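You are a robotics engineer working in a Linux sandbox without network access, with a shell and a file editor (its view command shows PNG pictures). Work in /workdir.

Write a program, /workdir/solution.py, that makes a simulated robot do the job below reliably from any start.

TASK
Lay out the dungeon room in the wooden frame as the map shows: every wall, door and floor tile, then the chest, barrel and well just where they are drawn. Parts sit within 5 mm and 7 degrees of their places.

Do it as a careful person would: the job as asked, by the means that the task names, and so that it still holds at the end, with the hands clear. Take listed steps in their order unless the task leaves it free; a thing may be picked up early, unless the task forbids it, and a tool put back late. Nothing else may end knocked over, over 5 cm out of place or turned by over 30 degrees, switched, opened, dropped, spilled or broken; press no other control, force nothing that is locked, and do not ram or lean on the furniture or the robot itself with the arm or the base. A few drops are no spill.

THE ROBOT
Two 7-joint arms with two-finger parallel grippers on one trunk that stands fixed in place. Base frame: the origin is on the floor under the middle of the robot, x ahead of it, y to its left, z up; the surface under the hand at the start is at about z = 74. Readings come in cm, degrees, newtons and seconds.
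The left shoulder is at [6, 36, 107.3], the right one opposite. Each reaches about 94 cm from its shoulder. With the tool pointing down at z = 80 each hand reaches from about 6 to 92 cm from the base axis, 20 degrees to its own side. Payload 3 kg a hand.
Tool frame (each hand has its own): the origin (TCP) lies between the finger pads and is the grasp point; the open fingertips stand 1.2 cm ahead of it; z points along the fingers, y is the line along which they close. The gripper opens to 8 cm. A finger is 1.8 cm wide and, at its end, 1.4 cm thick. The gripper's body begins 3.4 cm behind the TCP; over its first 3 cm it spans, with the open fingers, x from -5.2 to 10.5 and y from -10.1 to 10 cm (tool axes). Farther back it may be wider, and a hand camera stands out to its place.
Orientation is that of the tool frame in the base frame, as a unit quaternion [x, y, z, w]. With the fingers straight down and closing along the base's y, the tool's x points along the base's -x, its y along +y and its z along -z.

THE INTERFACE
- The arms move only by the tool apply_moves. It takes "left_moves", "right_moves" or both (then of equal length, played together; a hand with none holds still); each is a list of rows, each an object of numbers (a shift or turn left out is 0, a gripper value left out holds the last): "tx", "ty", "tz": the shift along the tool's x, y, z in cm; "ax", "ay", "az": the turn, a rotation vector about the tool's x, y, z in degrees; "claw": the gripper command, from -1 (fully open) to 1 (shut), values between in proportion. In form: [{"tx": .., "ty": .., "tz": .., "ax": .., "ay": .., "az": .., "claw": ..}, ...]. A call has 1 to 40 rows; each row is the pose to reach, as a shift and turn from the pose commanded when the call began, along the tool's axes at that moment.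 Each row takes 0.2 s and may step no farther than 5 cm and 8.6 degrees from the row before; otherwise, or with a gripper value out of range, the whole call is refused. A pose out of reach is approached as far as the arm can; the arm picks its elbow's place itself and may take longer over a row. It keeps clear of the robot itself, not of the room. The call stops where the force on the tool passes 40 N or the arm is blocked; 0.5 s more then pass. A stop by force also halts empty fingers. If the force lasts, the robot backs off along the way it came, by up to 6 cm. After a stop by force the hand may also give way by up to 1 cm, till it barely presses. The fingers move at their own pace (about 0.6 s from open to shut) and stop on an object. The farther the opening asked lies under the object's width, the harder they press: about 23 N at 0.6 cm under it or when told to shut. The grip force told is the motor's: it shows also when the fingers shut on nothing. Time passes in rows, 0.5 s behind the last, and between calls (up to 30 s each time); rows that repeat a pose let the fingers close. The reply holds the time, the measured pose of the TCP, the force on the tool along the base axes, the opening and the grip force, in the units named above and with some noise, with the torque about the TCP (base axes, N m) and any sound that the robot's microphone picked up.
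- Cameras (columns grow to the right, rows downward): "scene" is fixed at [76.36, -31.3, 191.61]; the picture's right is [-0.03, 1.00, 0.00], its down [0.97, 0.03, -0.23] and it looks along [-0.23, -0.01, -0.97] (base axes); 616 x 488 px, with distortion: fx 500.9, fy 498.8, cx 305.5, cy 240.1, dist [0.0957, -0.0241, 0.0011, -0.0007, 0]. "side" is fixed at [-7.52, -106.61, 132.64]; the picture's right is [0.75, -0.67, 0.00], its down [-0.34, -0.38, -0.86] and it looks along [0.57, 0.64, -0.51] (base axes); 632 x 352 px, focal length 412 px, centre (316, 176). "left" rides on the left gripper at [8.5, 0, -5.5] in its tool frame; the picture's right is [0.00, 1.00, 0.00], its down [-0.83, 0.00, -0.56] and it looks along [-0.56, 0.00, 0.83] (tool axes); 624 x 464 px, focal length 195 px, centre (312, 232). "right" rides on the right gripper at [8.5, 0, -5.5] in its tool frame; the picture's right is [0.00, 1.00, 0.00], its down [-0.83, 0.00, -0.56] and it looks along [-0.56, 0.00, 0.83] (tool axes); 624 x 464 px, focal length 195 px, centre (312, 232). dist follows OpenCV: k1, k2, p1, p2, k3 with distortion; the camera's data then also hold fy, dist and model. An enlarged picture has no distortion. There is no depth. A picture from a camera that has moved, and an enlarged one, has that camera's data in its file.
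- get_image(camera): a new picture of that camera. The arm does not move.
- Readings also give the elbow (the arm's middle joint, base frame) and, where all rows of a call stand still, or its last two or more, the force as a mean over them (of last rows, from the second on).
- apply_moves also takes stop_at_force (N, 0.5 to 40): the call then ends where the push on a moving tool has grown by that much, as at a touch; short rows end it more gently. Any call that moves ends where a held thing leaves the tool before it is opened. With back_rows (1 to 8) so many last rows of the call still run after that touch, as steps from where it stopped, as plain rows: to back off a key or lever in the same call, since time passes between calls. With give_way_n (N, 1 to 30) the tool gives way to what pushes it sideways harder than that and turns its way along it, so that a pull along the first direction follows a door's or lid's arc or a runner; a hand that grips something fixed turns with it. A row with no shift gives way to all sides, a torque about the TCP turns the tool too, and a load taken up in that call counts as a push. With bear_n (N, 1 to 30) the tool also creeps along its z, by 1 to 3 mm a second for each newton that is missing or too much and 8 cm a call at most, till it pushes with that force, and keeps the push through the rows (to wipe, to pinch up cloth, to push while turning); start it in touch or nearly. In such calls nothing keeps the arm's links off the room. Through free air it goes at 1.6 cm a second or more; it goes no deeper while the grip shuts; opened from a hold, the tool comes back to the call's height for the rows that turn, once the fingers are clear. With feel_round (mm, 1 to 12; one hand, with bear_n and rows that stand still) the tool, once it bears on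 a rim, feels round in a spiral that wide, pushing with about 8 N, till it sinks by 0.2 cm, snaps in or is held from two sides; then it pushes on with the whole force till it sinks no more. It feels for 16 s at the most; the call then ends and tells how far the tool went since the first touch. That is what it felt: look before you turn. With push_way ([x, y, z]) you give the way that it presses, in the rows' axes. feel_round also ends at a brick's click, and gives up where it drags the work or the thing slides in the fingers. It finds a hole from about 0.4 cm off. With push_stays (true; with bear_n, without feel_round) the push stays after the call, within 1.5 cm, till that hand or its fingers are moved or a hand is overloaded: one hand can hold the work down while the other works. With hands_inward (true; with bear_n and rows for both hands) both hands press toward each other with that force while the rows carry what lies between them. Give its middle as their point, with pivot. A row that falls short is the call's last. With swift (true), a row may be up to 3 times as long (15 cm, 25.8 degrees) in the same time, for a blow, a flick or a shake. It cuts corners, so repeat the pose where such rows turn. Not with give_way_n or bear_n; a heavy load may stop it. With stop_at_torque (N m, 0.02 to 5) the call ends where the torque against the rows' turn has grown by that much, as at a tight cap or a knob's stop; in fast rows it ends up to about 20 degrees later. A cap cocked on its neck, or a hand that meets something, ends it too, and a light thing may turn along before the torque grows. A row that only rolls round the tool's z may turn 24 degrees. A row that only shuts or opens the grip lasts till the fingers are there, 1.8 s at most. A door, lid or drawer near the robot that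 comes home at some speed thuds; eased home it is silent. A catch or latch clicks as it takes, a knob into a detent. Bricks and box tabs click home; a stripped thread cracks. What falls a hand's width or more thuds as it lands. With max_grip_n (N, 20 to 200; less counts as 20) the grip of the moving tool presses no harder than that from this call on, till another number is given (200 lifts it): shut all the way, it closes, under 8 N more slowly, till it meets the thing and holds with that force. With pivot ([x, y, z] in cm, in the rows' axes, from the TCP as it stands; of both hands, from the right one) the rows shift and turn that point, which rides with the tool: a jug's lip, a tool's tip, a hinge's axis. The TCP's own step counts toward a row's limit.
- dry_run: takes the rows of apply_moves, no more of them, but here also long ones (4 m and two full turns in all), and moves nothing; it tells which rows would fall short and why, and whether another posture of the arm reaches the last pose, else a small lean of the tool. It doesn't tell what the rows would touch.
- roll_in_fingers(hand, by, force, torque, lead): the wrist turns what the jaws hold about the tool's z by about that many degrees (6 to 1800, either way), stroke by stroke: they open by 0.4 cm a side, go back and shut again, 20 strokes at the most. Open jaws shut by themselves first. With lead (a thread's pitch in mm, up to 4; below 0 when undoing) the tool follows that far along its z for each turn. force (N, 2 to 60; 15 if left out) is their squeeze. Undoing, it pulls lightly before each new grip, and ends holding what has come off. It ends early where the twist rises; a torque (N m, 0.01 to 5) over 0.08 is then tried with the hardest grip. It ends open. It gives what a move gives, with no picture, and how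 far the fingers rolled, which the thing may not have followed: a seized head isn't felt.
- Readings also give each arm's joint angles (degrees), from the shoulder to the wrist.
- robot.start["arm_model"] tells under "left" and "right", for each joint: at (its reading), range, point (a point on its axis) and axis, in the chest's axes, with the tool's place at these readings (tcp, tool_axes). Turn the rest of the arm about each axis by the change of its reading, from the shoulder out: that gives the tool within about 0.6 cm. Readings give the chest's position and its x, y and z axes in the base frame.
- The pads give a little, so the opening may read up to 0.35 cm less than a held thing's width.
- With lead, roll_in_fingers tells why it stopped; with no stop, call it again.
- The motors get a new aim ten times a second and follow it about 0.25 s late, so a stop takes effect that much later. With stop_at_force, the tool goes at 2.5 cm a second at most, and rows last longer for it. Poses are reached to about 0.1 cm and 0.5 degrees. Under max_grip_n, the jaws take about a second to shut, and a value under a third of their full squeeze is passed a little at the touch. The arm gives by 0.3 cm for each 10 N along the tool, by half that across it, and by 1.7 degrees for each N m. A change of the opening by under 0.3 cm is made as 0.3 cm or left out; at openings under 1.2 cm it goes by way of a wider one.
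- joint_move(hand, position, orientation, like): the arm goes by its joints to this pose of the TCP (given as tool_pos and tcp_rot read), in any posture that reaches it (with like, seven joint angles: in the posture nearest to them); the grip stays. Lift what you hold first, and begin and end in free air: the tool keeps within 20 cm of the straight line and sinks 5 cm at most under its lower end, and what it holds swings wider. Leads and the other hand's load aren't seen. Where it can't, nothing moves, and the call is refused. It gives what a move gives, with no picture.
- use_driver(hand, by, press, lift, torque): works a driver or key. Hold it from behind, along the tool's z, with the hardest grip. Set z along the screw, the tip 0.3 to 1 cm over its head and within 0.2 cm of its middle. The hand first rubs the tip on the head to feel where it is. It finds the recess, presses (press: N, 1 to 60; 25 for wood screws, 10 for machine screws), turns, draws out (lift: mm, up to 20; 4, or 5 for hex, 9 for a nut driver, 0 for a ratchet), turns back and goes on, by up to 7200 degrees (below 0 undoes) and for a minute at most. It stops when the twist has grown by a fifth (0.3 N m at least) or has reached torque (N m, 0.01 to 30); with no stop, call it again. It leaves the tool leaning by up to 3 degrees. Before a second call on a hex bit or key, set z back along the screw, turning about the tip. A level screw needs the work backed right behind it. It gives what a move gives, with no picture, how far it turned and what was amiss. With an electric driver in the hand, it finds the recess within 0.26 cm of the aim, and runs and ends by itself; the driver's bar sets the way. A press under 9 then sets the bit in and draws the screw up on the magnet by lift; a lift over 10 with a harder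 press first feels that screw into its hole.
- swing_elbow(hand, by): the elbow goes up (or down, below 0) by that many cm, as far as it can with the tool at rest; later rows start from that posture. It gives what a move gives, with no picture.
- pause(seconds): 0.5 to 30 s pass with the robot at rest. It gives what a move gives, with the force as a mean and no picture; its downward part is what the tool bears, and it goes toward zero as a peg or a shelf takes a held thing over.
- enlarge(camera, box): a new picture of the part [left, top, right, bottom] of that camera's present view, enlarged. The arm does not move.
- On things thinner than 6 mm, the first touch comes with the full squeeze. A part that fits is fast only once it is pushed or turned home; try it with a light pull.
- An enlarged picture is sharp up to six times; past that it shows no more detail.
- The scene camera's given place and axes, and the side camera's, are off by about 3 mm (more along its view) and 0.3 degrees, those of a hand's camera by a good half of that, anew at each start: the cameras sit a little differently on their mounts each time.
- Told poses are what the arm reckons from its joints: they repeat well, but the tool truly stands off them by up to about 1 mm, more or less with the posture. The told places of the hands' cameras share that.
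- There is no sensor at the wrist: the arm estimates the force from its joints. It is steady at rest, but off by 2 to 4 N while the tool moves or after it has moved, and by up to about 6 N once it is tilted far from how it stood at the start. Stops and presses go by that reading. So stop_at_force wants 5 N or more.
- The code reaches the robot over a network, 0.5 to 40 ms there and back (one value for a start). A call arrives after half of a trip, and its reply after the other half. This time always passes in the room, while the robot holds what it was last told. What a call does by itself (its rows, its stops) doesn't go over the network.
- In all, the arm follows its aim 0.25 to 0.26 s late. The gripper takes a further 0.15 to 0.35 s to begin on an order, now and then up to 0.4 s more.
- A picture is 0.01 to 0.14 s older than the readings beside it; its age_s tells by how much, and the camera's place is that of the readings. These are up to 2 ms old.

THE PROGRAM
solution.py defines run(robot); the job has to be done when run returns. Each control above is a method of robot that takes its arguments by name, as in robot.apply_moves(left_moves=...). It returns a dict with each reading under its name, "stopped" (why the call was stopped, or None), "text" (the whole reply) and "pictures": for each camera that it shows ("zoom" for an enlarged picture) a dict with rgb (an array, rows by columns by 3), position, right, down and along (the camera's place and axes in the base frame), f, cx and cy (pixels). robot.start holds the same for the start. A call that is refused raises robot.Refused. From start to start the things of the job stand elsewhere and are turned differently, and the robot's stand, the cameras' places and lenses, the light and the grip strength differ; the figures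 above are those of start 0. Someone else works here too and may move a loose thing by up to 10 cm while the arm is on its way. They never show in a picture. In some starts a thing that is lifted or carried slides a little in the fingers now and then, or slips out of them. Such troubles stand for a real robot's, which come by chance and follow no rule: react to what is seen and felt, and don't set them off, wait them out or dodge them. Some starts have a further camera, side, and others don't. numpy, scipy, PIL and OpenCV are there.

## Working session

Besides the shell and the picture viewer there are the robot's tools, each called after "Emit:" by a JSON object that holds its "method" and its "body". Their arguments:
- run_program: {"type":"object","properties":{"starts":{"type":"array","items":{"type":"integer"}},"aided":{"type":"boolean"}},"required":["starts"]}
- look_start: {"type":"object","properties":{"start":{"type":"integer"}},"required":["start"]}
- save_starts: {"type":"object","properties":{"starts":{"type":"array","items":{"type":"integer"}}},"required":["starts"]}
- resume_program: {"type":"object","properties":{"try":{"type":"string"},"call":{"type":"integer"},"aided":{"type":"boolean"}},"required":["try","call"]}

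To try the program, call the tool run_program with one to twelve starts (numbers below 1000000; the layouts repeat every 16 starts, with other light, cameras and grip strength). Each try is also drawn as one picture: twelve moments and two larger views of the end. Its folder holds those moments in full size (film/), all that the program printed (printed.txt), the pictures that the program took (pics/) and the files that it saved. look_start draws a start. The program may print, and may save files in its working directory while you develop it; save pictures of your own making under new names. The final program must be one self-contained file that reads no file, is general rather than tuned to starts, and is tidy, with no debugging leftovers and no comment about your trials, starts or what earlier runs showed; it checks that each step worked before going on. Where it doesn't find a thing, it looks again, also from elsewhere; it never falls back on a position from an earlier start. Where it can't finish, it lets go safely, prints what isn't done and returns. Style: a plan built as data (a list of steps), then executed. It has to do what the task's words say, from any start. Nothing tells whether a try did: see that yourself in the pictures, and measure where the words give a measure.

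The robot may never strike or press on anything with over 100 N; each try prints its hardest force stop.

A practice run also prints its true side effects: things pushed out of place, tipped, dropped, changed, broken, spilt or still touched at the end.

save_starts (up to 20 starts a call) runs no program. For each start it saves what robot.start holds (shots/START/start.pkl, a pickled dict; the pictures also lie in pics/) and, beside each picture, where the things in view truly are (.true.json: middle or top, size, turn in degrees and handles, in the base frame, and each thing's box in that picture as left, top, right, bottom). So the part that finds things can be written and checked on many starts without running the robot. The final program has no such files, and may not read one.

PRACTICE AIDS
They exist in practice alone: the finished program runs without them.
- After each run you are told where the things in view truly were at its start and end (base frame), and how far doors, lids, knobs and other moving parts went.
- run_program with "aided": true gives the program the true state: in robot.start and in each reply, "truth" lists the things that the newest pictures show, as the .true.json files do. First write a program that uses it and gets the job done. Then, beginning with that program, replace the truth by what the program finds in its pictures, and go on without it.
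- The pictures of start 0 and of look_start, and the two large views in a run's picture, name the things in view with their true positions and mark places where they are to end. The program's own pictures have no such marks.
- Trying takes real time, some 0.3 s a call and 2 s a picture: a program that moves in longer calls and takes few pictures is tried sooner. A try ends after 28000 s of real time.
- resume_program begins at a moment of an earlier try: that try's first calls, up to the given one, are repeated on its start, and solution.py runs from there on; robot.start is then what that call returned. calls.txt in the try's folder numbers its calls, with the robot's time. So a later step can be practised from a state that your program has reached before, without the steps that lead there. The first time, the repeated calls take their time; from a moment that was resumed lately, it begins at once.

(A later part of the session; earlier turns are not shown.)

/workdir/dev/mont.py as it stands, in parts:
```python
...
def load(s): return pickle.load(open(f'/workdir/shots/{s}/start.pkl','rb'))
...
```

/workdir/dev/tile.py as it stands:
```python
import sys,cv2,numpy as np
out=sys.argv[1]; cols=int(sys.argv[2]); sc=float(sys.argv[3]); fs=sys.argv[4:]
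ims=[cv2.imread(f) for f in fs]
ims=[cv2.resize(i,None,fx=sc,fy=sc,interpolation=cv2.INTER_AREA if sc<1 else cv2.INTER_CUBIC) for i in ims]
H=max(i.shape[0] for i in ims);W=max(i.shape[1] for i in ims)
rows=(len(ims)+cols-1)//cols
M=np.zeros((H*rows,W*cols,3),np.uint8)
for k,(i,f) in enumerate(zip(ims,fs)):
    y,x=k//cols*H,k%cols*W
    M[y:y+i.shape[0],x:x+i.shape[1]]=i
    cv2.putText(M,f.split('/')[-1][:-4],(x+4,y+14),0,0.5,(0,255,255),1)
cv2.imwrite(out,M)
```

View /workdir/dev/a.png

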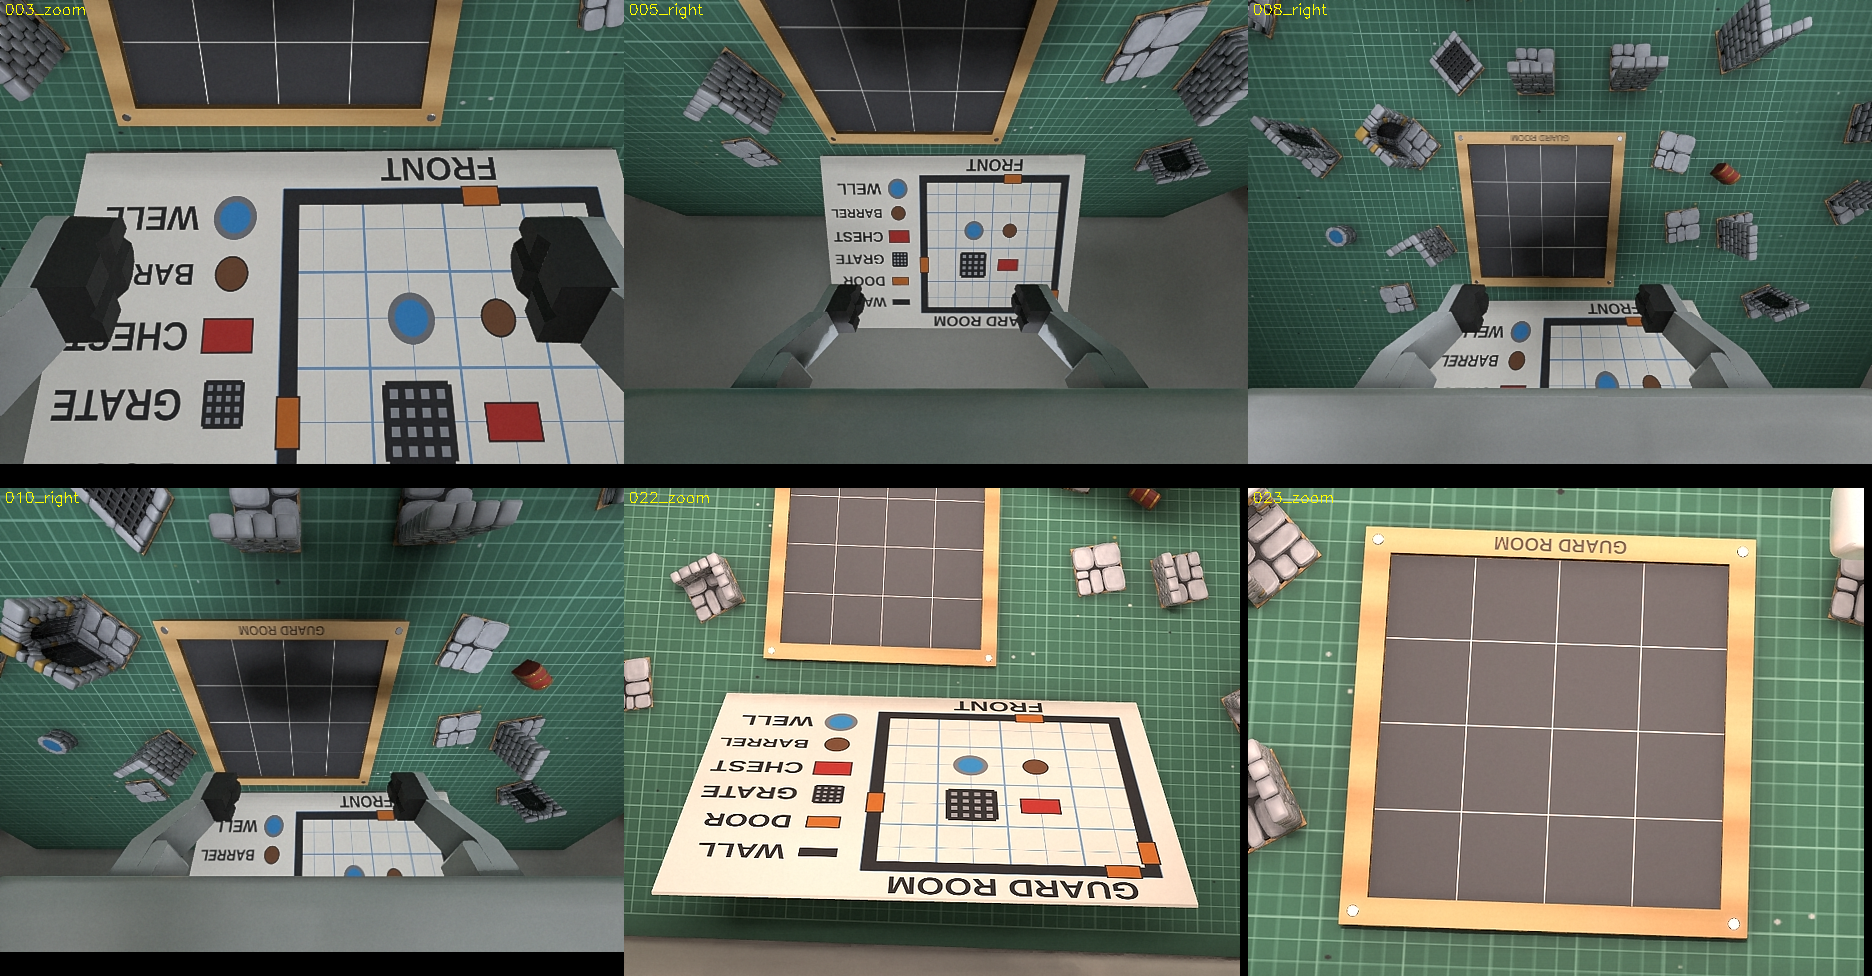

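View /workdir/dev/b.png

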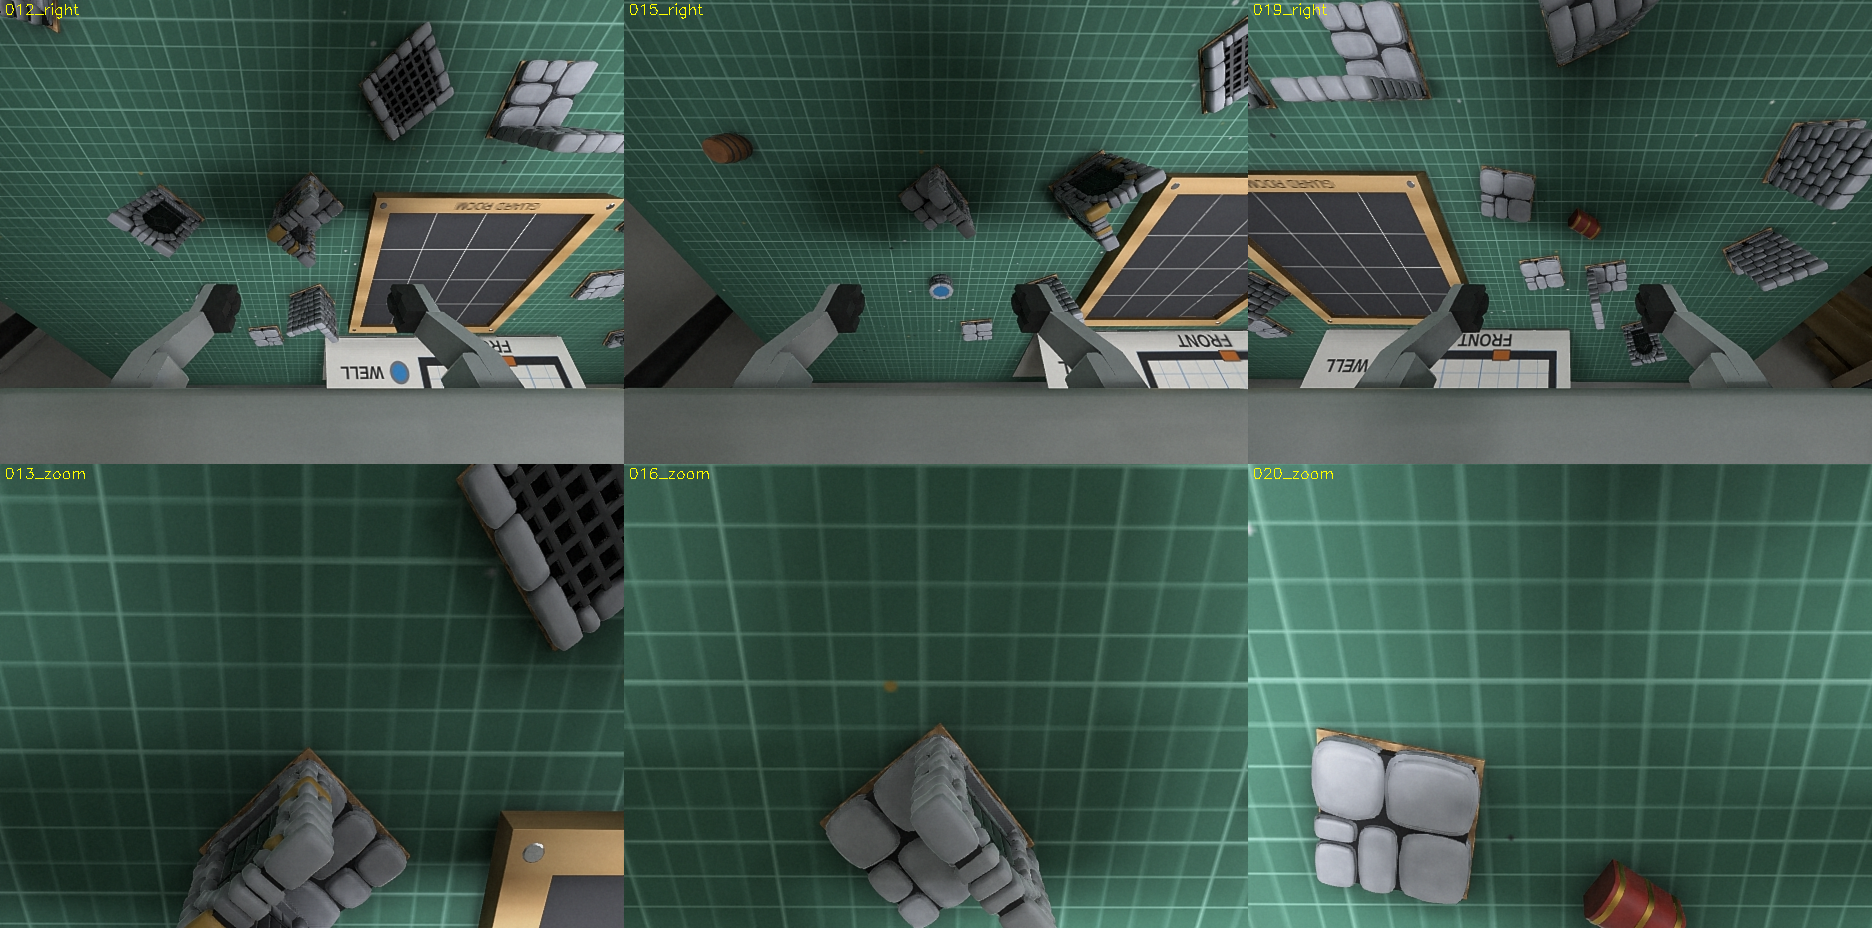

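```bash
cd /workdir; cat > dev/lib.py <<'E'
import json,cv2,numpy as np
class Cam:
    def __init__(s,path):
        d=json.load(open(path+'.json')); s.d=d
        s.rgb=cv2.imread(path+'.png')[...,::-1].copy()
        s.p=np.array(d['position']); s.R=np.array([d['right'],d['down'],d['along']])
        s.f=d['f']; s.fy=d.get('fy',s.f); s.cx=d['cx']; s.cy=d['cy']; s.dist=d.get('dist')
    def proj(s,X):
        q=(np.asarray(X,float)-s.p)@s.R.T
        x,y=q[...,0]/q[...,2],q[...,1]/q[...,2]
        if s.dist is not None:
            k1,k2,p1,p2,k3=s.dist; r=x*x+y*y; g=1+k1*r+k2*r*r+k3*r**3
            x,y=x*g+2*p1*x*y+p2*(r+2*x*x),y*g+p1*(r+2*y*y)+2*p2*x*y
        return np.stack([s.f*x+s.cx,s.fy*y+s.cy],-1)
    def ray(s,uv):
        uv=np.asarray(uv,float)
        return np.stack([(uv[...,0]-s.cx)/s.f,(uv[...,1]-s.cy)/s.fy,np.ones(uv.shape[:-1])],-1)@s.R
    def back(s,uv,z):
        r=s.ray(uv); return s.p+r*((z-s.p[2])/r[...,2])[...,None]
    def plane(s,o,a,b,w,h,res):
        u,v=np.meshgrid(np.arange(int(w/res))*res,np.arange(int(h/res))*res)
        X=np.array(o)+u[...,None]*np.array(a)+v[...,None]*np.array(b)
        m=s.proj(X).astype(np.float32)
        return cv2.remap(s.rgb,m[...,0],m[...,1],cv2.INTER_CUBIC)
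def tri(obs):
    A=np.zeros((3,3));b=np.zeros(3)
    for c,uv in obs:
        r=c.ray(uv);r/=np.linalg.norm(r);M=np.eye(3)-np.outer(r,r);A+=M;b+=M@c.p
    X=np.linalg.solve(A,b)
    return X,[np.round(c.proj(X)-uv,1) for c,uv in obs]
def save(p,im): cv2.imwrite(p,np.ascontiguousarray(im[...,::-1]) if im.ndim==3 else im)
E
cat > dev/t1.py <<'E'
import sys; sys.path.insert(0,'dev')
from lib import *
P='runs/002_start0/pics/'
z=Cam(P+'023_zoom'); c8=Cam(P+'008_right'); c10=Cam(P+'010_right'); z3=Cam(P+'003_zoom'); c5=Cam(P+'005_right'); z22=Cam(P+'022_zoom'); z13=Cam(P+'013_zoom')
for n,uv in dict(o1=(118,39),o2=(507,51),o3=(499,450),o4=(91,436),i1=(142,65),i2=(481,76),i3=(473,419),i4=(120,409),s1=(130,51),s2=(495,63),s3=(486,436),s4=(104,423),g1=(227,155),g2=(392,158),g3=(386,329),g4=(213,324)).items():
    print(n,z.back(uv,74.8).round(2),z.back(uv,74.1).round(2))
print('screw',tri([(z13,(533,388)),(c10,(163,142)),(c8,(212,137))]))
print('screw',tri([(z3,(126,117)),(c5,(208,138)),(c8,(228,282))]))
print('map bl',tri([(z3,(87,153)),(c5,(197,156)),(z22,(103,205))]))
print('map br',tri([(z3,(616,150)),(c5,(461,155)),(z22,(512,215))]))
print('map tl',tri([(c5,(210,329)),(z22,(28,404))]))
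print('well',tri([(z3,(411,318)),(c5,(350,230)),(z22,(346,277))]))
print('chest',tri([(z3,(514,421)),(c5,(383,265)),(z22,(417,318))]))
print('legwell',tri([(z3,(235,217)),(c5,(273,188)),(z22,(217,233))]))
E
python3 dev/t1.py
```

```text
o1 [ 48.66 -49.83  74.8 ] [ 48.49 -49.94  74.1 ]
o2 [ 48.74 -25.94  74.8 ] [ 48.57 -25.91  74.1 ]
o3 [ 72.7  -26.02  74.8 ] [ 72.68 -25.99  74.1 ]
o4 [ 72.58 -49.9   74.8 ] [ 72.55 -50.02  74.1 ]
i1 [ 50.25 -48.25  74.8 ] [ 50.09 -48.36  74.1 ]
i2 [ 50.35 -27.5   74.8 ] [ 50.2  -27.48  74.1 ]
i3 [ 70.97 -27.57  74.8 ] [ 70.93 -27.55  74.1 ]
i4 [ 70.97 -48.3   74.8 ] [ 70.94 -48.41  74.1 ]
s1 [ 49.39 -49.04  74.8 ] [ 49.23 -49.15  74.1 ]
s2 [ 49.52 -26.66  74.8 ] [ 49.35 -26.63  74.1 ]
s3 [ 71.92 -26.79  74.8 ] [ 71.9  -26.76  74.1 ]
s4 [ 71.81 -49.19  74.8 ] [ 71.78 -49.3   74.1 ]
g1 [ 55.68 -42.78  74.8 ] [ 55.56 -42.84  74.1 ]
g2 [ 55.59 -32.79  74.8 ] [ 55.46 -32.8   74.1 ]
g3 [ 65.87 -32.83  74.8 ] [ 65.81 -32.84  74.1 ]
g4 [ 65.87 -43.1   74.8 ] [ 65.8  -43.17  74.1 ]
screw (array([ 49.87018027, -48.01364752,  75.58580037]), [array([ 1. , -0.4]), array([-0.1, -0.5]), array([-0.2,  0.4])])
screw (array([ 72.2447937 , -48.10988404,  75.32754311]), [array([-1., -1.]), array([0.5, 0.5]), array([0.1, 0. ])])
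map bl (array([ 76.54758287, -52.74934139,  74.37564243]), [array([-4.9, -1.6]), array([-3.3, -0.3]), array([7. , 4.1])])
map br (array([ 75.67348379, -11.29744795,  75.13915137]), [array([-5.9, -0.3]), array([-1.5,  1.3]), array([ 4.6, -3. ])])
map tl (array([ 91.30525673, -52.81591505, 100.59007128]), [array([-2.4,  0.4]), array([4.5, 2.3])])
well (array([ 81.86228242, -28.0181488 ,  85.07187389]), [array([-5.8, -1.9]), array([-2.,  1.]), array([ 7.7, -1. ])])
chest (array([ 84.77349986, -22.07735569,  90.2106803 ]), [array([-7. , -1.3]), array([-1. ,  0.5]), array([ 6.3, -1.8])])
legwell (array([ 78.6462168 , -40.53635216,  79.07173244]), [array([-5.6, -1.8]), array([-2. ,  0.7]), array([7.5, 1.6])])
```

```bash
cd /workdir; cat > dev/stats2.py <<'E'
import json,glob,numpy as np
def truth(s):
    T={}
    for f in glob.glob(f'/workdir/shots/{s}/pics/*.true.json'):
        for t in json.load(open(f))['things']:
            T[(t['name'],tuple(t['centre']))]=t
    return list(T.values())
if __name__=='__main__':
  for s in range(16):
    out=[]
    for t in truth(s):
        x,y,_=t['centre']; rr=np.hypot(x-6,y+36); rl=np.hypot(x-6,y-36)
        if rr>77: out.append(f"{t['name'][:6]}({x},{y}) R{rr:.0f} L{rl:.0f}")
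    print(s,'; '.join(out))
E
python3 dev/stats2.py
```

```text
0 door w(76.6,1.7) R80 L78
1 straig(77.2,3.4) R81 L78; blind (74.8,-83.3) R83 L138; blind (76.6,-70.2) R78 L128
2 flagst(74.5,-79.7) R81 L134; straig(82.4,-0.4) R84 L85
3 flagst(76.7,-5.3) R77 L82; double(84.3,-72.1) R86 L133
4 blind (71.1,7.5) R78 L71; straig(78.8,-6.3) R79 L84; straig(80.8,-74.2) R84 L133
5 double(81.6,-72.6) R84 L132; door w(85.7,-0.1) R87 L87
6 straig(90.4,-6.3) R89 L94; blind (83.7,-74.1) R87 L135
7 straig(83.8,-8.0) R83 L89; door w(74.8,5.3) R80 L75
8 door w(64.4,-87.3) R78 L136; blind (88.5,-66.0) R88 L131
9 flagst(70.9,8.6) R79 L70; straig(80.8,2.1) R84 L82; straig(77.6,-70.3) R79 L128
10 
11 straig(82.5,-7.1) R82 L88
12 flagst(78.9,-9.4) R78 L86; straig(86.9,1.9) R89 L88; blind (75.6,-72.5) R79 L129
13 blind (78.9,-0.5) R81 L82; door w(85.1,-70.9) R86 L133
14 straig(74.0,4.4) R79 L75; blind (80.6,13.2) R89 L78; blind (76.4,-68.4) R77 L126
15 flagst(78.5,-62.7) R77 L122
```

```bash
cd /workdir; cat > dev/head.py <<'E'
import numpy as np, pickle, json
from scipy.spatial.transform import Rotation as Rot, Slerp

class Arm:
    def __init__(s, robot, hand):
        s.r, s.h = robot, hand
        s.p = np.array(robot.start[hand+'_tool_pos'], float)
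        s.R = Rot.from_quat(robot.start[hand+'_tcp_rot'])
        s.log=[]
    def go(s, p, R, claw=None, step=4.5, hold=0, **kw):
        p = np.array(p, float)
        rv = (s.R.inv()*R).as_rotvec(degrees=True)
        d = s.R.inv().apply(p-s.p)
        n = int(max(1, np.ceil(np.linalg.norm(d)/step), np.ceil(np.linalg.norm(rv)/8)))
        rows = []
        for i in list(range(1, n+1))+[n]*hold:
            t = i/n
            row = dict(zip(('tx','ty','tz','ax','ay','az'), map(float, np.r_[d*t, rv*t])))
            if claw is not None: row['claw'] = claw
            rows.append(row)
        rep = s.r.apply_moves(**{s.h+'_moves': rows}, **kw)
        s.p, s.R = p, R
        s.rep=rep
        m=np.array(rep[s.h+'_tool_pos']); Rm=Rot.from_quat(rep[s.h+'_tcp_rot'])
        print('go',p.round(2),'err',(m-p).round(2),(Rm*R.inv()).as_rotvec(degrees=True).round(2),rep['stopped'],rep[s.h+'_joint angles'],rep[s.h+'_ft_force'],rep[s.h+'_opening'],rep['clock'])
        if rep['stopped']: print(rep['text'].split('clock')[0]); s.p,s.R=m,Rm
        return rep
    def shot(s,tag,pts=None,pad=10):
        if pts is None: rep=s.r.get_image(camera=s.h); pic=rep['pictures'][s.h]
        else:
            R=Rot.from_quat(s.rep[s.h+'_tcp_rot']); p=np.array(s.rep[s.h+'_tool_pos'])
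            q=(R.inv().apply(np.array(pts)-p)-[8.5,0,-5.5])@np.array([[0,1,0],[-.8277,0,-.5612],[-.5612,0,.8277]]).T
            uv=195.1*q[:,:2]/q[:,2:]+[312,232]
            lo=np.maximum(uv.min(0)-pad,0); hi=np.minimum(uv.max(0)+pad,[624,464])
            rep=s.r.enlarge(camera=s.h,box=[int(lo[0]),int(lo[1]),int(hi[0]),int(hi[1])]); pic=rep['pictures']['zoom']
        s.log.append(dict(tag=tag,pic=pic,rep={k:v for k,v in s.rep.items() if k!='pictures'},truth=rep.get('truth')))
    def dump(s): pickle.dump(s.log,open('log.pkl','wb'))

def down(yaw, pitch=0):
    return Rot.from_euler('z', yaw, degrees=True)*Rot.from_quat([0,1,0,0])*Rot.from_euler('y', pitch, degrees=True)
def box(c,r,z0=74,z1=80):
    return [[c[0]+a*r,c[1]+b*r,z] for a in(-1,1) for b in (-1,1) for z in (z0,z1)]
E
cat dev/head.py - > solution.py <<'E'
def run(robot):
    a = Arm(robot, 'right')
    side=robot.start['pictures']['side']
    P=np.array([50,-40,97.])
    v=P+[0,0,4]-side['position']; v/=np.linalg.norm(v)
    h=np.cross([0,0,1],v); h/=np.linalg.norm(h); dn=np.cross(h,v)
    def sideshot(tag):
        q=np.array([side['right'],side['down'],side['along']])@(P+[0,0,6]-side['position']); uv=side['f']*q[:2]/q[2]+[side['cx'],side['cy']]
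        rep=robot.enlarge(camera='side',box=[int(uv[0]-72),int(uv[1]-40),int(uv[0]+72),int(uv[1]+40)])
        a.log.append(dict(tag=tag,pic=rep['pictures']['zoom'],rep={k:v for k,v in a.rep.items() if k!='pictures'}))
    if dn[2]>0: dn=-dn
    a.go(P,Rot.from_matrix(np.c_[-v,np.cross(dn,-v),dn]),hold=2); sideshot('gx')
    a.go(P,Rot.from_matrix(np.c_[np.cross(-v,dn),-v,dn]),hold=2); sideshot('gy')
    F=np.array([60.9,-37,74.5])
    for yaw in (-45,0,90,135,180):
        R=down(yaw); p=F+[0,0,17]+R.apply([2,0,0]); 
        a.go(p,R,hold=2); a.shot(f'frame{yaw}',box(F,12,74,75),4)
    a.go(F+[0,0,17],down(90)); a.go(F+[0,0,17],down(0))
    for name,c,yaws in (('flag',(51.7,-17.5),(-11,79)),('chest',(54.3,-10.3),(0,60)),('straight',(41.7,-37.6),(0,90,180)),('double',(50.8,-55.4),(133,43,-47)),('door',(52,-70.4),(-51,39)),('barrel',(46.5,-86),(0,)),('well',(64.8,-67.5),(0,)),('corner',(66.3,-54.9),(29,119))):
        for yaw in yaws:
            R=down(yaw); p=np.array([*c,84.])+R.apply([3,0,0])
            a.go(p,R,hold=2); a.shot(f'{name}{yaw}',box(c,2.8,74,80 if name in('straight','double','door','corner') else 76),2)
    a.go([55,-38,92],down(0))
    a.go([64,-32,97],down(0,-35),hold=2); a.shot('map1',[[76,-53,74],[76,-11,74],[92,-53,101],[92,-11,101]])
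    a.go([60,-45,102],down(20,-25),hold=2); a.shot('map2',[[76,-53,74],[76,-11,74],[92,-53,101],[92,-11,101]])
    a.go([60,-15,92],down(-20,-45),hold=2); a.shot('map3',[[76,-53,74],[76,-11,74],[92,-53,101],[92,-11,101]])
    a.dump()
E
```

```text
(no output)
```

Emit:
{"method": "run_program", "body": {"starts": [0]}}

```text
start 0: the program crashed; ended at 28 s after 20 calls; force stops 0; side effects: none; picture: runs/003_start0/film.png
truly, at the start (base frame, cm): flagstone tile middle [62.7, -14.5, 74.4], turned 11.0 degrees; iron grate tile middle [40.9, -48.1, 74.4], turned 131.0 degrees; flagstone tile middle [51.7, -17.5, 74.4], turned -11.0 degrees; flagstone tile middle [76.3, -63.0, 74.4], turned 100.0 degrees; straight wall tile middle [63.5, -5.9, 76.9], turned -167.0 degrees; double door corner tile middle [50.8, -55.4, 76.9], turned 133.0 degrees; blind corner tile middle [38.4, -10.9, 76.9], turned -160.0 degrees; straight wall tile middle [41.7, -37.6, 76.9], turned -90.0 degrees; straight wall tile middle [47.6, 9.8, 76.9], turned -176.0 degrees; door wall tile middle [52.0, -70.4, 76.9], turned 39.0 degrees; straight wall tile middle [41.1, -25.0, 76.9], turned -88.0 degrees; straight wall tile middle [34.4, -73.1, 76.9], turned -121.0 degrees; straight wall tile middle [59.0, 11.0, 76.9], turned 130.0 degrees; blind corner tile middle [66.3, -54.9, 76.9], turned 29.0 degrees; door wall tile middle [76.6, 1.7, 76.9], turned 119.0 degrees; blind corner tile middle [30.6, -44.7, 76.9], turned -159.0 degrees
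truly, at the end (base frame, cm): flagstone tile middle [62.7, -14.5, 74.4], turned 11.0 degrees; iron grate tile middle [40.9, -48.1, 74.4], turned 131.0 degrees; flagstone tile middle [51.7, -17.5, 74.4], turned -11.0 degrees; flagstone tile middle [76.3, -63.0, 74.4], turned 100.0 degrees; straight wall tile middle [63.5, -5.9, 76.9], turned -167.0 degrees; double door corner tile middle [50.8, -55.4, 76.9], turned 133.0 degrees; blind corner tile middle [38.4, -10.9, 76.9], turned -160.0 degrees; straight wall tile middle [41.7, -37.6, 76.9], turned -90.0 degrees; straight wall tile middle [47.6, 9.8, 76.9], turned -176.0 degrees; door wall tile middle [52.0, -70.4, 76.9], turned 39.0 degrees; straight wall tile middle [41.1, -25.0, 76.9], turned -88.0 degrees; straight wall tile middle [34.4, -73.1, 76.9], turned -121.0 degrees; straight wall tile middle [59.0, 11.0, 76.9], turned 130.0 degrees; blind corner tile middle [66.3, -54.9, 76.9], turned 29.0 degrees; door wall tile middle [76.6, 1.7, 76.9], turned 119.0 degrees; blind corner tile middle [30.6, -44.7, 76.9], turned -159.0 degrees
1.3, -2.8, 1.4, 136.3, -16.9, 60.8, -39.1] [-0.7, 0.1, -1.7] 7.99 2.4
go [ 50. -40.  97.] err [ 0.03  0.01 -0.03] [-0.06 -0.17  0.22] None [0.6, -2.9, -0.6, 136.5, -17.2, 60.5, -128.9] [-0.5, 0.6, -2.0] 7.99 5.7
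go [ 59.49 -35.59  91.5 ] err [-3.07 -1.54  1.63] [ -6.62  -6.94 -55.78] None [99.3, -80.7, -83.3, 130.9, -86.4, 93.8, -208.7] [-1.5, 1.5, -1.6] 7.99 12.1
go [ 58.9 -37.   91.5] err [-2.47 -0.14  1.62] [  -3.8    -9.96 -100.74] None [99.3, -80.6, -83.3, 130.9, -86.4, 93.8, -208.6] [-1.2, 1.5, -1.5] 7.99 12.8
go [ 60.9 -39.   91.5] err [-4.48  1.86  1.62] [ -5.64  12.61 168.48] None [99.3, -80.6, -83.3, 130.9, -86.4, 93.8, -208.6] [-1.2, 1.5, -1.5] 7.99 13.6
go [ 62.31 -38.41  91.5 ] err [-5.89  1.27  1.62] [ -8.18   7.8  123.69] None [99.3, -80.6, -83.3, 130.9, -86.4, 93.8, -208.6] [-1.3, 1.5, -1.4] 7.99 14.3
go [ 62.9 -37.   91.5] err [-6.48 -0.14  1.62] [-9.32  3.61 78.83] None [99.3, -80.6, -83.3, 130.9, -86.4, 93.8, -208.6] [-1.2, 1.4, -1.5] 7.99 15.1
go [ 60.9 -37.   91.5] err [-4.79 -2.08  1.92] [-9.23  3.43 78.88] None [96.2, -78.7, -83.3, 131.5, -85.1, 91.9, -120.9] [-1.7, 1.9, 0.1] 7.99 18.0
go [ 60.9 -37.   91.5] err [-4.83 -2.01  1.96] [-9.45  3.86 78.98] None [96.1, -75.5, -84.1, 131.5, -83.4, 89.5, -31.0] [-0.7, 1.5, -0.7] 7.99 20.9
go [ 48.76 -16.93  84.  ] err [-14.29 -31.39   2.15] [-9.16  3.51 79.07] None [111.3, 21.0, -116.1, 173.4, 41.1, 16.1, -113.7] [-0.1, 0.4, -0.7] 7.99 25.1
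go [ 51.13 -20.44  84.  ] err [-12.76 -26.27   2.11] [-9.37  3.55 78.96] None [115.3, 13.0, -124.9, 169.9, 11.2, 13.3, -178.9] [-2.7, 2.4, -0.9] 7.99 28.5
Traceback (most recent call last):
  File "solution.py", line 64, in run
    a.go(p,R,hold=2); a.shot(f'{name}{yaw}',box(c,2.8,74,80 if name in('straight','double','door','corner') else 76),2)
                      ~~~~~~^^^^^^^^^^^^^^^^^^^^^^^^^^^^^^^^^^^^^^^^^^^^^^^^^^^^^^^^^^^^^^^^^^^^^^^^^^^^^^^^^^^^^^^^^^^
  File "solution.py", line 35, in shot
    rep=s.r.enlarge(camera=s.h,box=[int(lo[0]),int(lo[1]),int(hi[0]),int(hi[1])]); pic=rep['pictures']['zoom']
Refused: -27 is not a number from 0 to 624
```

```bash
cd /workdir; ls runs; cat runs/*3_start0/printed.txt | cut -c1-200
```

```text
002_start0
003_start0
go [ 50. -40.  97.] err [ 0.05  0.02 -0.01] [0.02 0.13 0.12] None [-1.3, -2.8, 1.4, 136.3, -16.9, 60.8, -39.1] [-0.7, 0.1, -1.7] 7.99 2.4
go [ 50. -40.  97.] err [ 0.03  0.01 -0.03] [-0.06 -0.17  0.22] None [0.6, -2.9, -0.6, 136.5, -17.2, 60.5, -128.9] [-0.5, 0.6, -2.0] 7.99 5.7
go [ 59.49 -35.59  91.5 ] err [-3.07 -1.54  1.63] [ -6.62  -6.94 -55.78] None [99.3, -80.7, -83.3, 130.9, -86.4, 93.8, -208.7] [-1.5, 1.5, -1.6] 7.99 12.1
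go [ 58.9 -37.   91.5] err [-2.47 -0.14  1.62] [  -3.8    -9.96 -100.74] None [99.3, -80.6, -83.3, 130.9, -86.4, 93.8, -208.6] [-1.2, 1.5, -1.5] 7.99 12.8
go [ 60.9 -39.   91.5] err [-4.48  1.86  1.62] [ -5.64  12.61 168.48] None [99.3, -80.6, -83.3, 130.9, -86.4, 93.8, -208.6] [-1.2, 1.5, -1.5] 7.99 13.6
go [ 62.31 -38.41  91.5 ] err [-5.89  1.27  1.62] [ -8.18   7.8  123.69] None [99.3, -80.6, -83.3, 130.9, -86.4, 93.8, -208.6] [-1.3, 1.5, -1.4] 7.99 14.3
go [ 62.9 -37.   91.5] err [-6.48 -0.14  1.62] [-9.32  3.61 78.83] None [99.3, -80.6, -83.3, 130.9, -86.4, 93.8, -208.6] [-1.2, 1.4, -1.5] 7.99 15.1
go [ 60.9 -37.   91.5] err [-4.79 -2.08  1.92] [-9.23  3.43 78.88] None [96.2, -78.7, -83.3, 131.5, -85.1, 91.9, -120.9] [-1.7, 1.9, 0.1] 7.99 18.0
go [ 60.9 -37.   91.5] err [-4.83 -2.01  1.96] [-9.45  3.86 78.98] None [96.1, -75.5, -84.1, 131.5, -83.4, 89.5, -31.0] [-0.7, 1.5, -0.7] 7.99 20.9
go [ 48.76 -16.93  84.  ] err [-14.29 -31.39   2.15] [-9.16  3.51 79.07] None [111.3, 21.0, -116.1, 173.4, 41.1, 16.1, -113.7] [-0.1, 0.4, -0.7] 7.99 25.1
go [ 51.13 -20.44  84.  ] err [-12.76 -26.27   2.11] [-9.37  3.55 78.96] None [115.3, 13.0, -124.9, 169.9, 11.2, 13.3, -178.9] [-2.7, 2.4, -0.9] 7.99 28.5
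Traceback (most recent call last):
  File "solution.py", line 64, in run
    a.go(p,R,hold=2); a.shot(f'{name}{yaw}',box(c,2.8,74,80 if name in('straight','double','door','corner') else 76),2)
                      ~~~~~~^^^^^^^^^^^^^^^^^^^^^^^^^^^^^^^^^^^^^^^^^^^^^^^^^^^^^^^^^^^^^^^^^^^^^^^^^^^^^^^^^^^^^^^^^^^
  File "solution.py", line 35, in shot
    rep=s.r.enlarge(camera=s.h,box=[int(lo[0]),int(lo[1]),int(hi[0]),int(hi[1])]); pic=rep['pictures']['zoom']
Refused: -27 is not a number from 0 to 624
```

```bash
cd /workdir; python3 - <<'E'
import re
s=open('dev/head.py').read()
a=s.index('    def go('); b=s.index('    def shot(')
s=s[:a]+'''    def go(s, p, ang, claw=None, step=4.5, hold=0, **kw):
        p = np.array(p, float); ang=np.array((list(ang)+[0,0])[:3],float)
        n = int(max(1, np.ceil(np.linalg.norm(p-s.p)/step), np.ceil(np.linalg.norm(ang-s.ang)/8)))
        rows = []
        for i in list(range(1, n+1))+[n]*hold:
            t = i/n
            row = dict(zip(('tx','ty','tz','ax','ay','az'), map(float, np.r_[s.R.inv().apply(p-s.p)*t, (s.R.inv()*down(*(s.ang+(ang-s.ang)*t))).as_rotvec(degrees=True)])))
            if claw is not None: row['claw'] = claw
            rows.append(row)
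        rep = s.r.apply_moves(**{s.h+'_moves': rows}, **kw)
        R=down(*ang)
        s.p, s.R, s.ang = p, R, ang
        s.rep=rep
        m=np.array(rep[s.h+'_tool_pos']); Rm=Rot.from_quat(rep[s.h+'_tcp_rot'])
        print('go',p.round(2),ang.round(0),'err',(m-p).round(2),(Rm*R.inv()).as_rotvec(degrees=True).round(2),rep['stopped'],rep[s.h+'_joint angles'],rep[s.h+'_ft_force'],rep[s.h+'_opening'],rep['clock'])
        if rep['text'].split('clock')[0]: print(rep['text'].split('clock')[0])
        if rep['stopped'] or np.linalg.norm(m-p)>0.5: s.p,s.R=m,Rm
        return rep
'''+s[b:]
s=s.replace("        s.log=[]\n","        s.log=[]; s.ang=np.zeros(3)\n")
s=s.replace("def down(yaw, pitch=0):","def down(yaw, pitch=0, roll=0):").replace("*Rot.from_euler('y', pitch, degrees=True)","*Rot.from_euler('y', pitch, degrees=True)*Rot.from_euler('x', roll, degrees=True)")
open('dev/head.py','w').write(s)
E
cat dev/head.py - > solution.py <<'E'
def run(robot):
    a = Arm(robot, 'right')
    F=np.array([60.9,-37,74.5])
    for yaw in (-90,-45,0,90,180):
        R=down(yaw); p=F+[0,0,17]+R.apply([2,0,0]); 
        a.go(p,[yaw],hold=2); a.shot(f'frame{yaw}',box(F,12,74,75),4)
    a.go(F+[0,0,17],[0])
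    for name,c,yaws in (('flag',(51.7,-17.5),(-11,79)),('chest',(54.3,-9.3),(0,60,150)),('straight',(41.7,-37.6),(180,90,0)),('double',(50.8,-55.4),(133,43,-47)),('door',(52,-70.4),(-51,39)),('barrel',(46.5,-86),(0,70)),('well',(64.8,-67.5),(70,0)),('corner',(66.3,-54.9),(29,119))):
        for yaw in yaws:
            R=down(yaw); p=np.array([*c,84.])+R.apply([3,0,0])
            a.go(p,[yaw],hold=2); a.shot(f'{name}{yaw}',box(c,2.8,74,80 if name in('straight','double','door','corner') else 76),2)
    a.go([55,-38,92],[0])
    M=[[76,-53,74],[76,-11,74],[92,-53,101],[92,-11,101]]
    a.go([64,-32,97],(0,-35),hold=2); a.shot('map1',M)
    a.go([60,-45,102],(20,-25),hold=2); a.shot('map2',M)
    a.go([60,-15,97],(-20,-35),hold=2); a.shot('map3',M)
    a.dump()
E
P=runs/003_start0/pics; ls $P | grep png | head -8; python3 dev/tile.py dev/a.png 2 1.4 $(ls $P/*zoom.png | head -2)
```

```text
000_left.png
000_right.png
000_scene.png
000_side.png
002_zoom.png
005_zoom.png
008_zoom.png
010_zoom.png
```

View /workdir/dev/a.png

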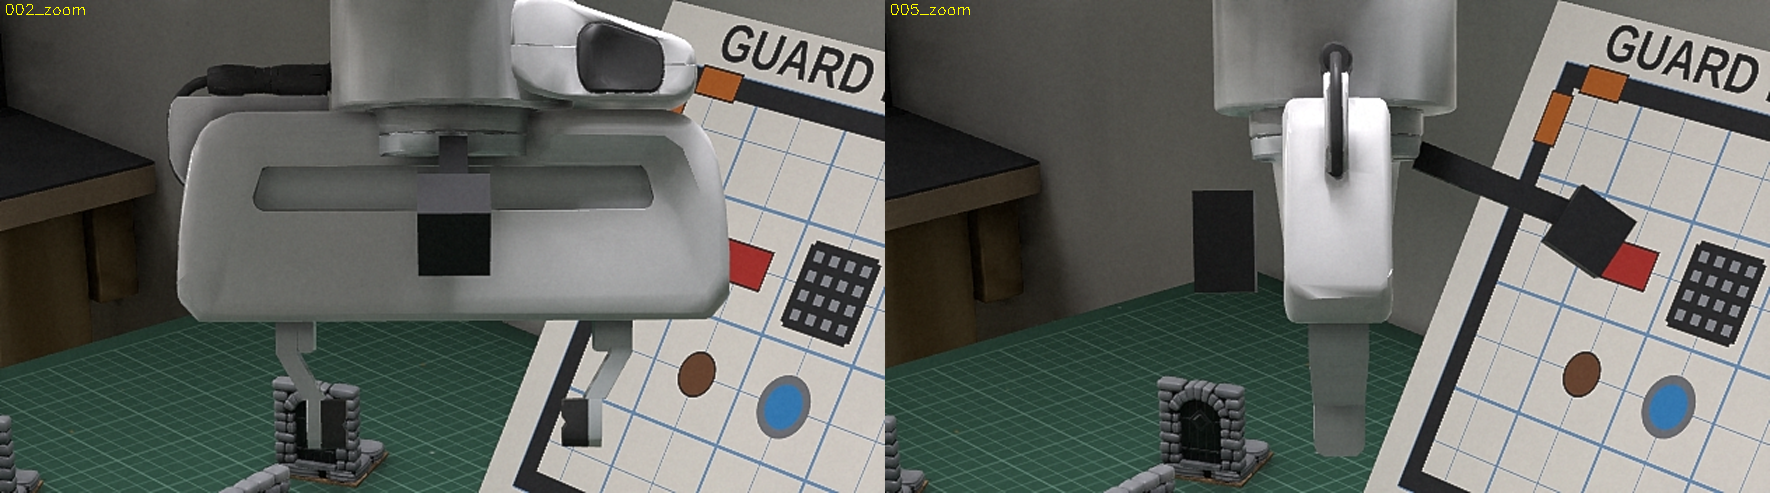

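Emit:
{"method": "run_program", "body": {"starts": [0], "aided": true}}

```text
start 0: the program ran to its end; ended at 84 s after 56 calls; force stops 0; side effects: none; picture: runs/004_start0/film.png
truly, at the start (base frame, cm): flagstone tile middle [62.7, -14.5, 74.4], turned 11.0 degrees; iron grate tile middle [40.9, -48.1, 74.4], turned 131.0 degrees; flagstone tile middle [51.7, -17.5, 74.4], turned -11.0 degrees; flagstone tile middle [76.3, -63.0, 74.4], turned 100.0 degrees; straight wall tile middle [63.5, -5.9, 76.9], turned -167.0 degrees; double door corner tile middle [50.8, -55.4, 76.9], turned 133.0 degrees; blind corner tile middle [38.4, -10.9, 76.9], turned -160.0 degrees; straight wall tile middle [41.7, -37.6, 76.9], turned -90.0 degrees; straight wall tile middle [47.6, 9.8, 76.9], turned -176.0 degrees; door wall tile middle [52.0, -70.4, 76.9], turned 39.0 degrees; straight wall tile middle [41.1, -25.0, 76.9], turned -88.0 degrees; straight wall tile middle [34.4, -73.1, 76.9], turned -121.0 degrees; straight wall tile middle [59.0, 11.0, 76.9], turned 130.0 degrees; blind corner tile middle [66.3, -54.9, 76.9], turned 29.0 degrees; door wall tile middle [76.6, 1.7, 76.9], turned 119.0 degrees; blind corner tile middle [30.6, -44.7, 76.9], turned -159.0 degrees
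truly, at the end (base frame, cm): flagstone tile middle [62.7, -14.5, 74.4], turned 11.0 degrees; iron grate tile middle [40.9, -48.1, 74.4], turned 131.0 degrees; flagstone tile middle [51.7, -17.5, 74.4], turned -11.0 degrees; flagstone tile middle [76.3, -63.0, 74.4], turned 100.0 degrees; straight wall tile middle [63.5, -5.9, 76.9], turned -167.0 degrees; double door corner tile middle [50.8, -55.4, 76.9], turned 133.0 degrees; blind corner tile middle [38.4, -10.9, 76.9], turned -160.0 degrees; straight wall tile middle [41.7, -37.6, 76.9], turned -90.0 degrees; straight wall tile middle [47.6, 9.8, 76.9], turned -176.0 degrees; door wall tile middle [52.0, -70.4, 76.9], turned 39.0 degrees; straight wall tile middle [41.1, -25.0, 76.9], turned -88.0 degrees; straight wall tile middle [34.4, -73.1, 76.9], turned -121.0 degrees; straight wall tile middle [59.0, 11.0, 76.9], turned 130.0 degrees; blind corner tile middle [66.3, -54.9, 76.9], turned 29.0 degrees; door wall tile middle [76.6, 1.7, 76.9], turned 119.0 degrees; blind corner tile middle [30.6, -44.7, 76.9], turned -159.0 degrees
 -0.23  0.11] None [-64.2, -10.3, 70.5, 167.7, 31.8, 18.3, -24.6] [-0.3, 0.7, -0.7] 7.99 42.8
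go [ 52.85 -57.59  84.  ] [133.   0.   0.] err [ 0.04 -0.02 -0.05] [-0.21  0.09 -0.03] None [-85.1, 35.1, 57.7, 130.7, -49.4, 40.1, -124.1] [-0.9, 0.8, -1.2] 7.99 47.1
go [ 48.61 -57.45  84.  ] [43.  0.  0.] err [ 0.06 -0.05  0.  ] [-0.06 -0.15 -0.08] None [-76.4, 20.3, 45.6, 140.4, -31.2, 28.5, -47.6] [-0.2, 1.6, -2.4] 7.99 50.5
go [ 48.75 -53.21  84.  ] [-47.   0.   0.] err [ 0.04 -0.03  0.04] [-0.06  0.15  0.08] None [-55.5, 13.8, 31.0, 144.3, -17.3, 25.0, 37.4] [1.1, -0.3, -1.9] 7.99 53.8
go [ 50.11 -68.07  84.  ] [-51.   0.   0.] err [ 0.03 -0.03  0.04] [0.05 0.1  0.07] None [-62.3, 23.9, 25.2, 127.5, -18.8, 32.2, 28.1] [1.3, 0.9, -0.9] 7.99 55.7
go [ 49.67 -72.29  84.  ] [39.  0.  0.] err [-0.01 -0.    0.02] [ 0.11 -0.32  0.15] None [-80.8, 31.9, 40.4, 121.8, -33.7, 37.6, -56.3] [1.4, 2.9, -1.6] 7.99 59.1
go [ 43.5 -86.   84. ] [0. 0. 0.] err [0.05 0.01 0.02] [ 0.23 -0.11 -0.11] None [-81.8, 36.2, 30.1, 109.3, -26.3, 41.5, -36.3] [0.1, -0.2, -1.3] 7.99 61.0
go [ 45.47 -88.82  84.  ] [70.  0.  0.] err [ 0.02 -0.03  0.  ] [0.09 0.07 0.21] None [-88.8, 45.8, 40.6, 99.6, -37.9, 49.3, -101.1] [-0.9, 1.2, -1.4] 7.99 63.8
go [ 63.77 -70.32  84.  ] [70.  0.  0.] err [ 0.11 -0.01 -0.01] [0.09 0.07 0.05] None [-66.8, 48.9, 42.7, 95.9, -40.4, 51.8, -77.9] [-1.0, 2.1, -0.7] 7.99 65.9
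go [ 61.8 -67.5  84. ] [0. 0. 0.] err [ 0.02  0.02 -0.04] [0.11 0.   0.11] None [-59.1, 39.2, 32.0, 105.3, -28.8, 43.9, -11.7] [-0.6, 3.7, -1.4] 7.99 68.6
go [ 63.68 -56.35  84.  ] [29.  0.  0.] err [0.07 0.01 0.02] [ 0.17 -0.19 -0.04] None [-57.2, 37.9, 39.3, 111.8, -34.7, 42.6, -26.2] [-0.1, 0.9, -2.5] 7.99 70.4
go [ 67.75 -57.52  84.  ] [119.   0.   0.] err [0.06 0.01 0.01] [ 0.02  0.26 -0.08] None [-62.4, 50.8, 50.4, 99.9, -48.0, 53.7, -110.5] [-0.1, 0.3, -1.6] 7.99 73.7
go [ 55. -38.  92.] [0. 0. 0.] err [ 0.01 -0.01 -0.06] [-0.23  0.23 -0.11] None [-58.3, 7.3, 55.5, 138.5, -10.2, 38.0, 5.1] [2.1, 1.8, -1.9] 7.99 77.3
go [ 64. -32.  97.] [  0. -35.   0.] err [0.01 0.02 0.06] [-0.14  0.2   0.07] None [-30.9, 9.4, 27.5, 135.9, -57.9, 1.8, 52.3] [-1.6, 3.2, -2.1] 7.99 79.2
go [ 60. -45. 102.] [ 20. -25.   0.] err [0.02 0.01 0.03] [-0.03 -0.11 -0.07] None [-109.4, 25.7, 97.1, 138.1, -26.0, 26.0, -14.8] [-1.0, 2.5, -1.1] 7.99 81.2
go [ 60. -15.  97.] [-20. -35.   0.] err [ 0.02  0.02 -0.03] [ 0.06  0.11 -0.05] None [-108.9, -10.3, 130.5, 133.0, -48.7, 20.8, 87.0] [0.7, 4.8, -1.8] 7.99 83.6
```

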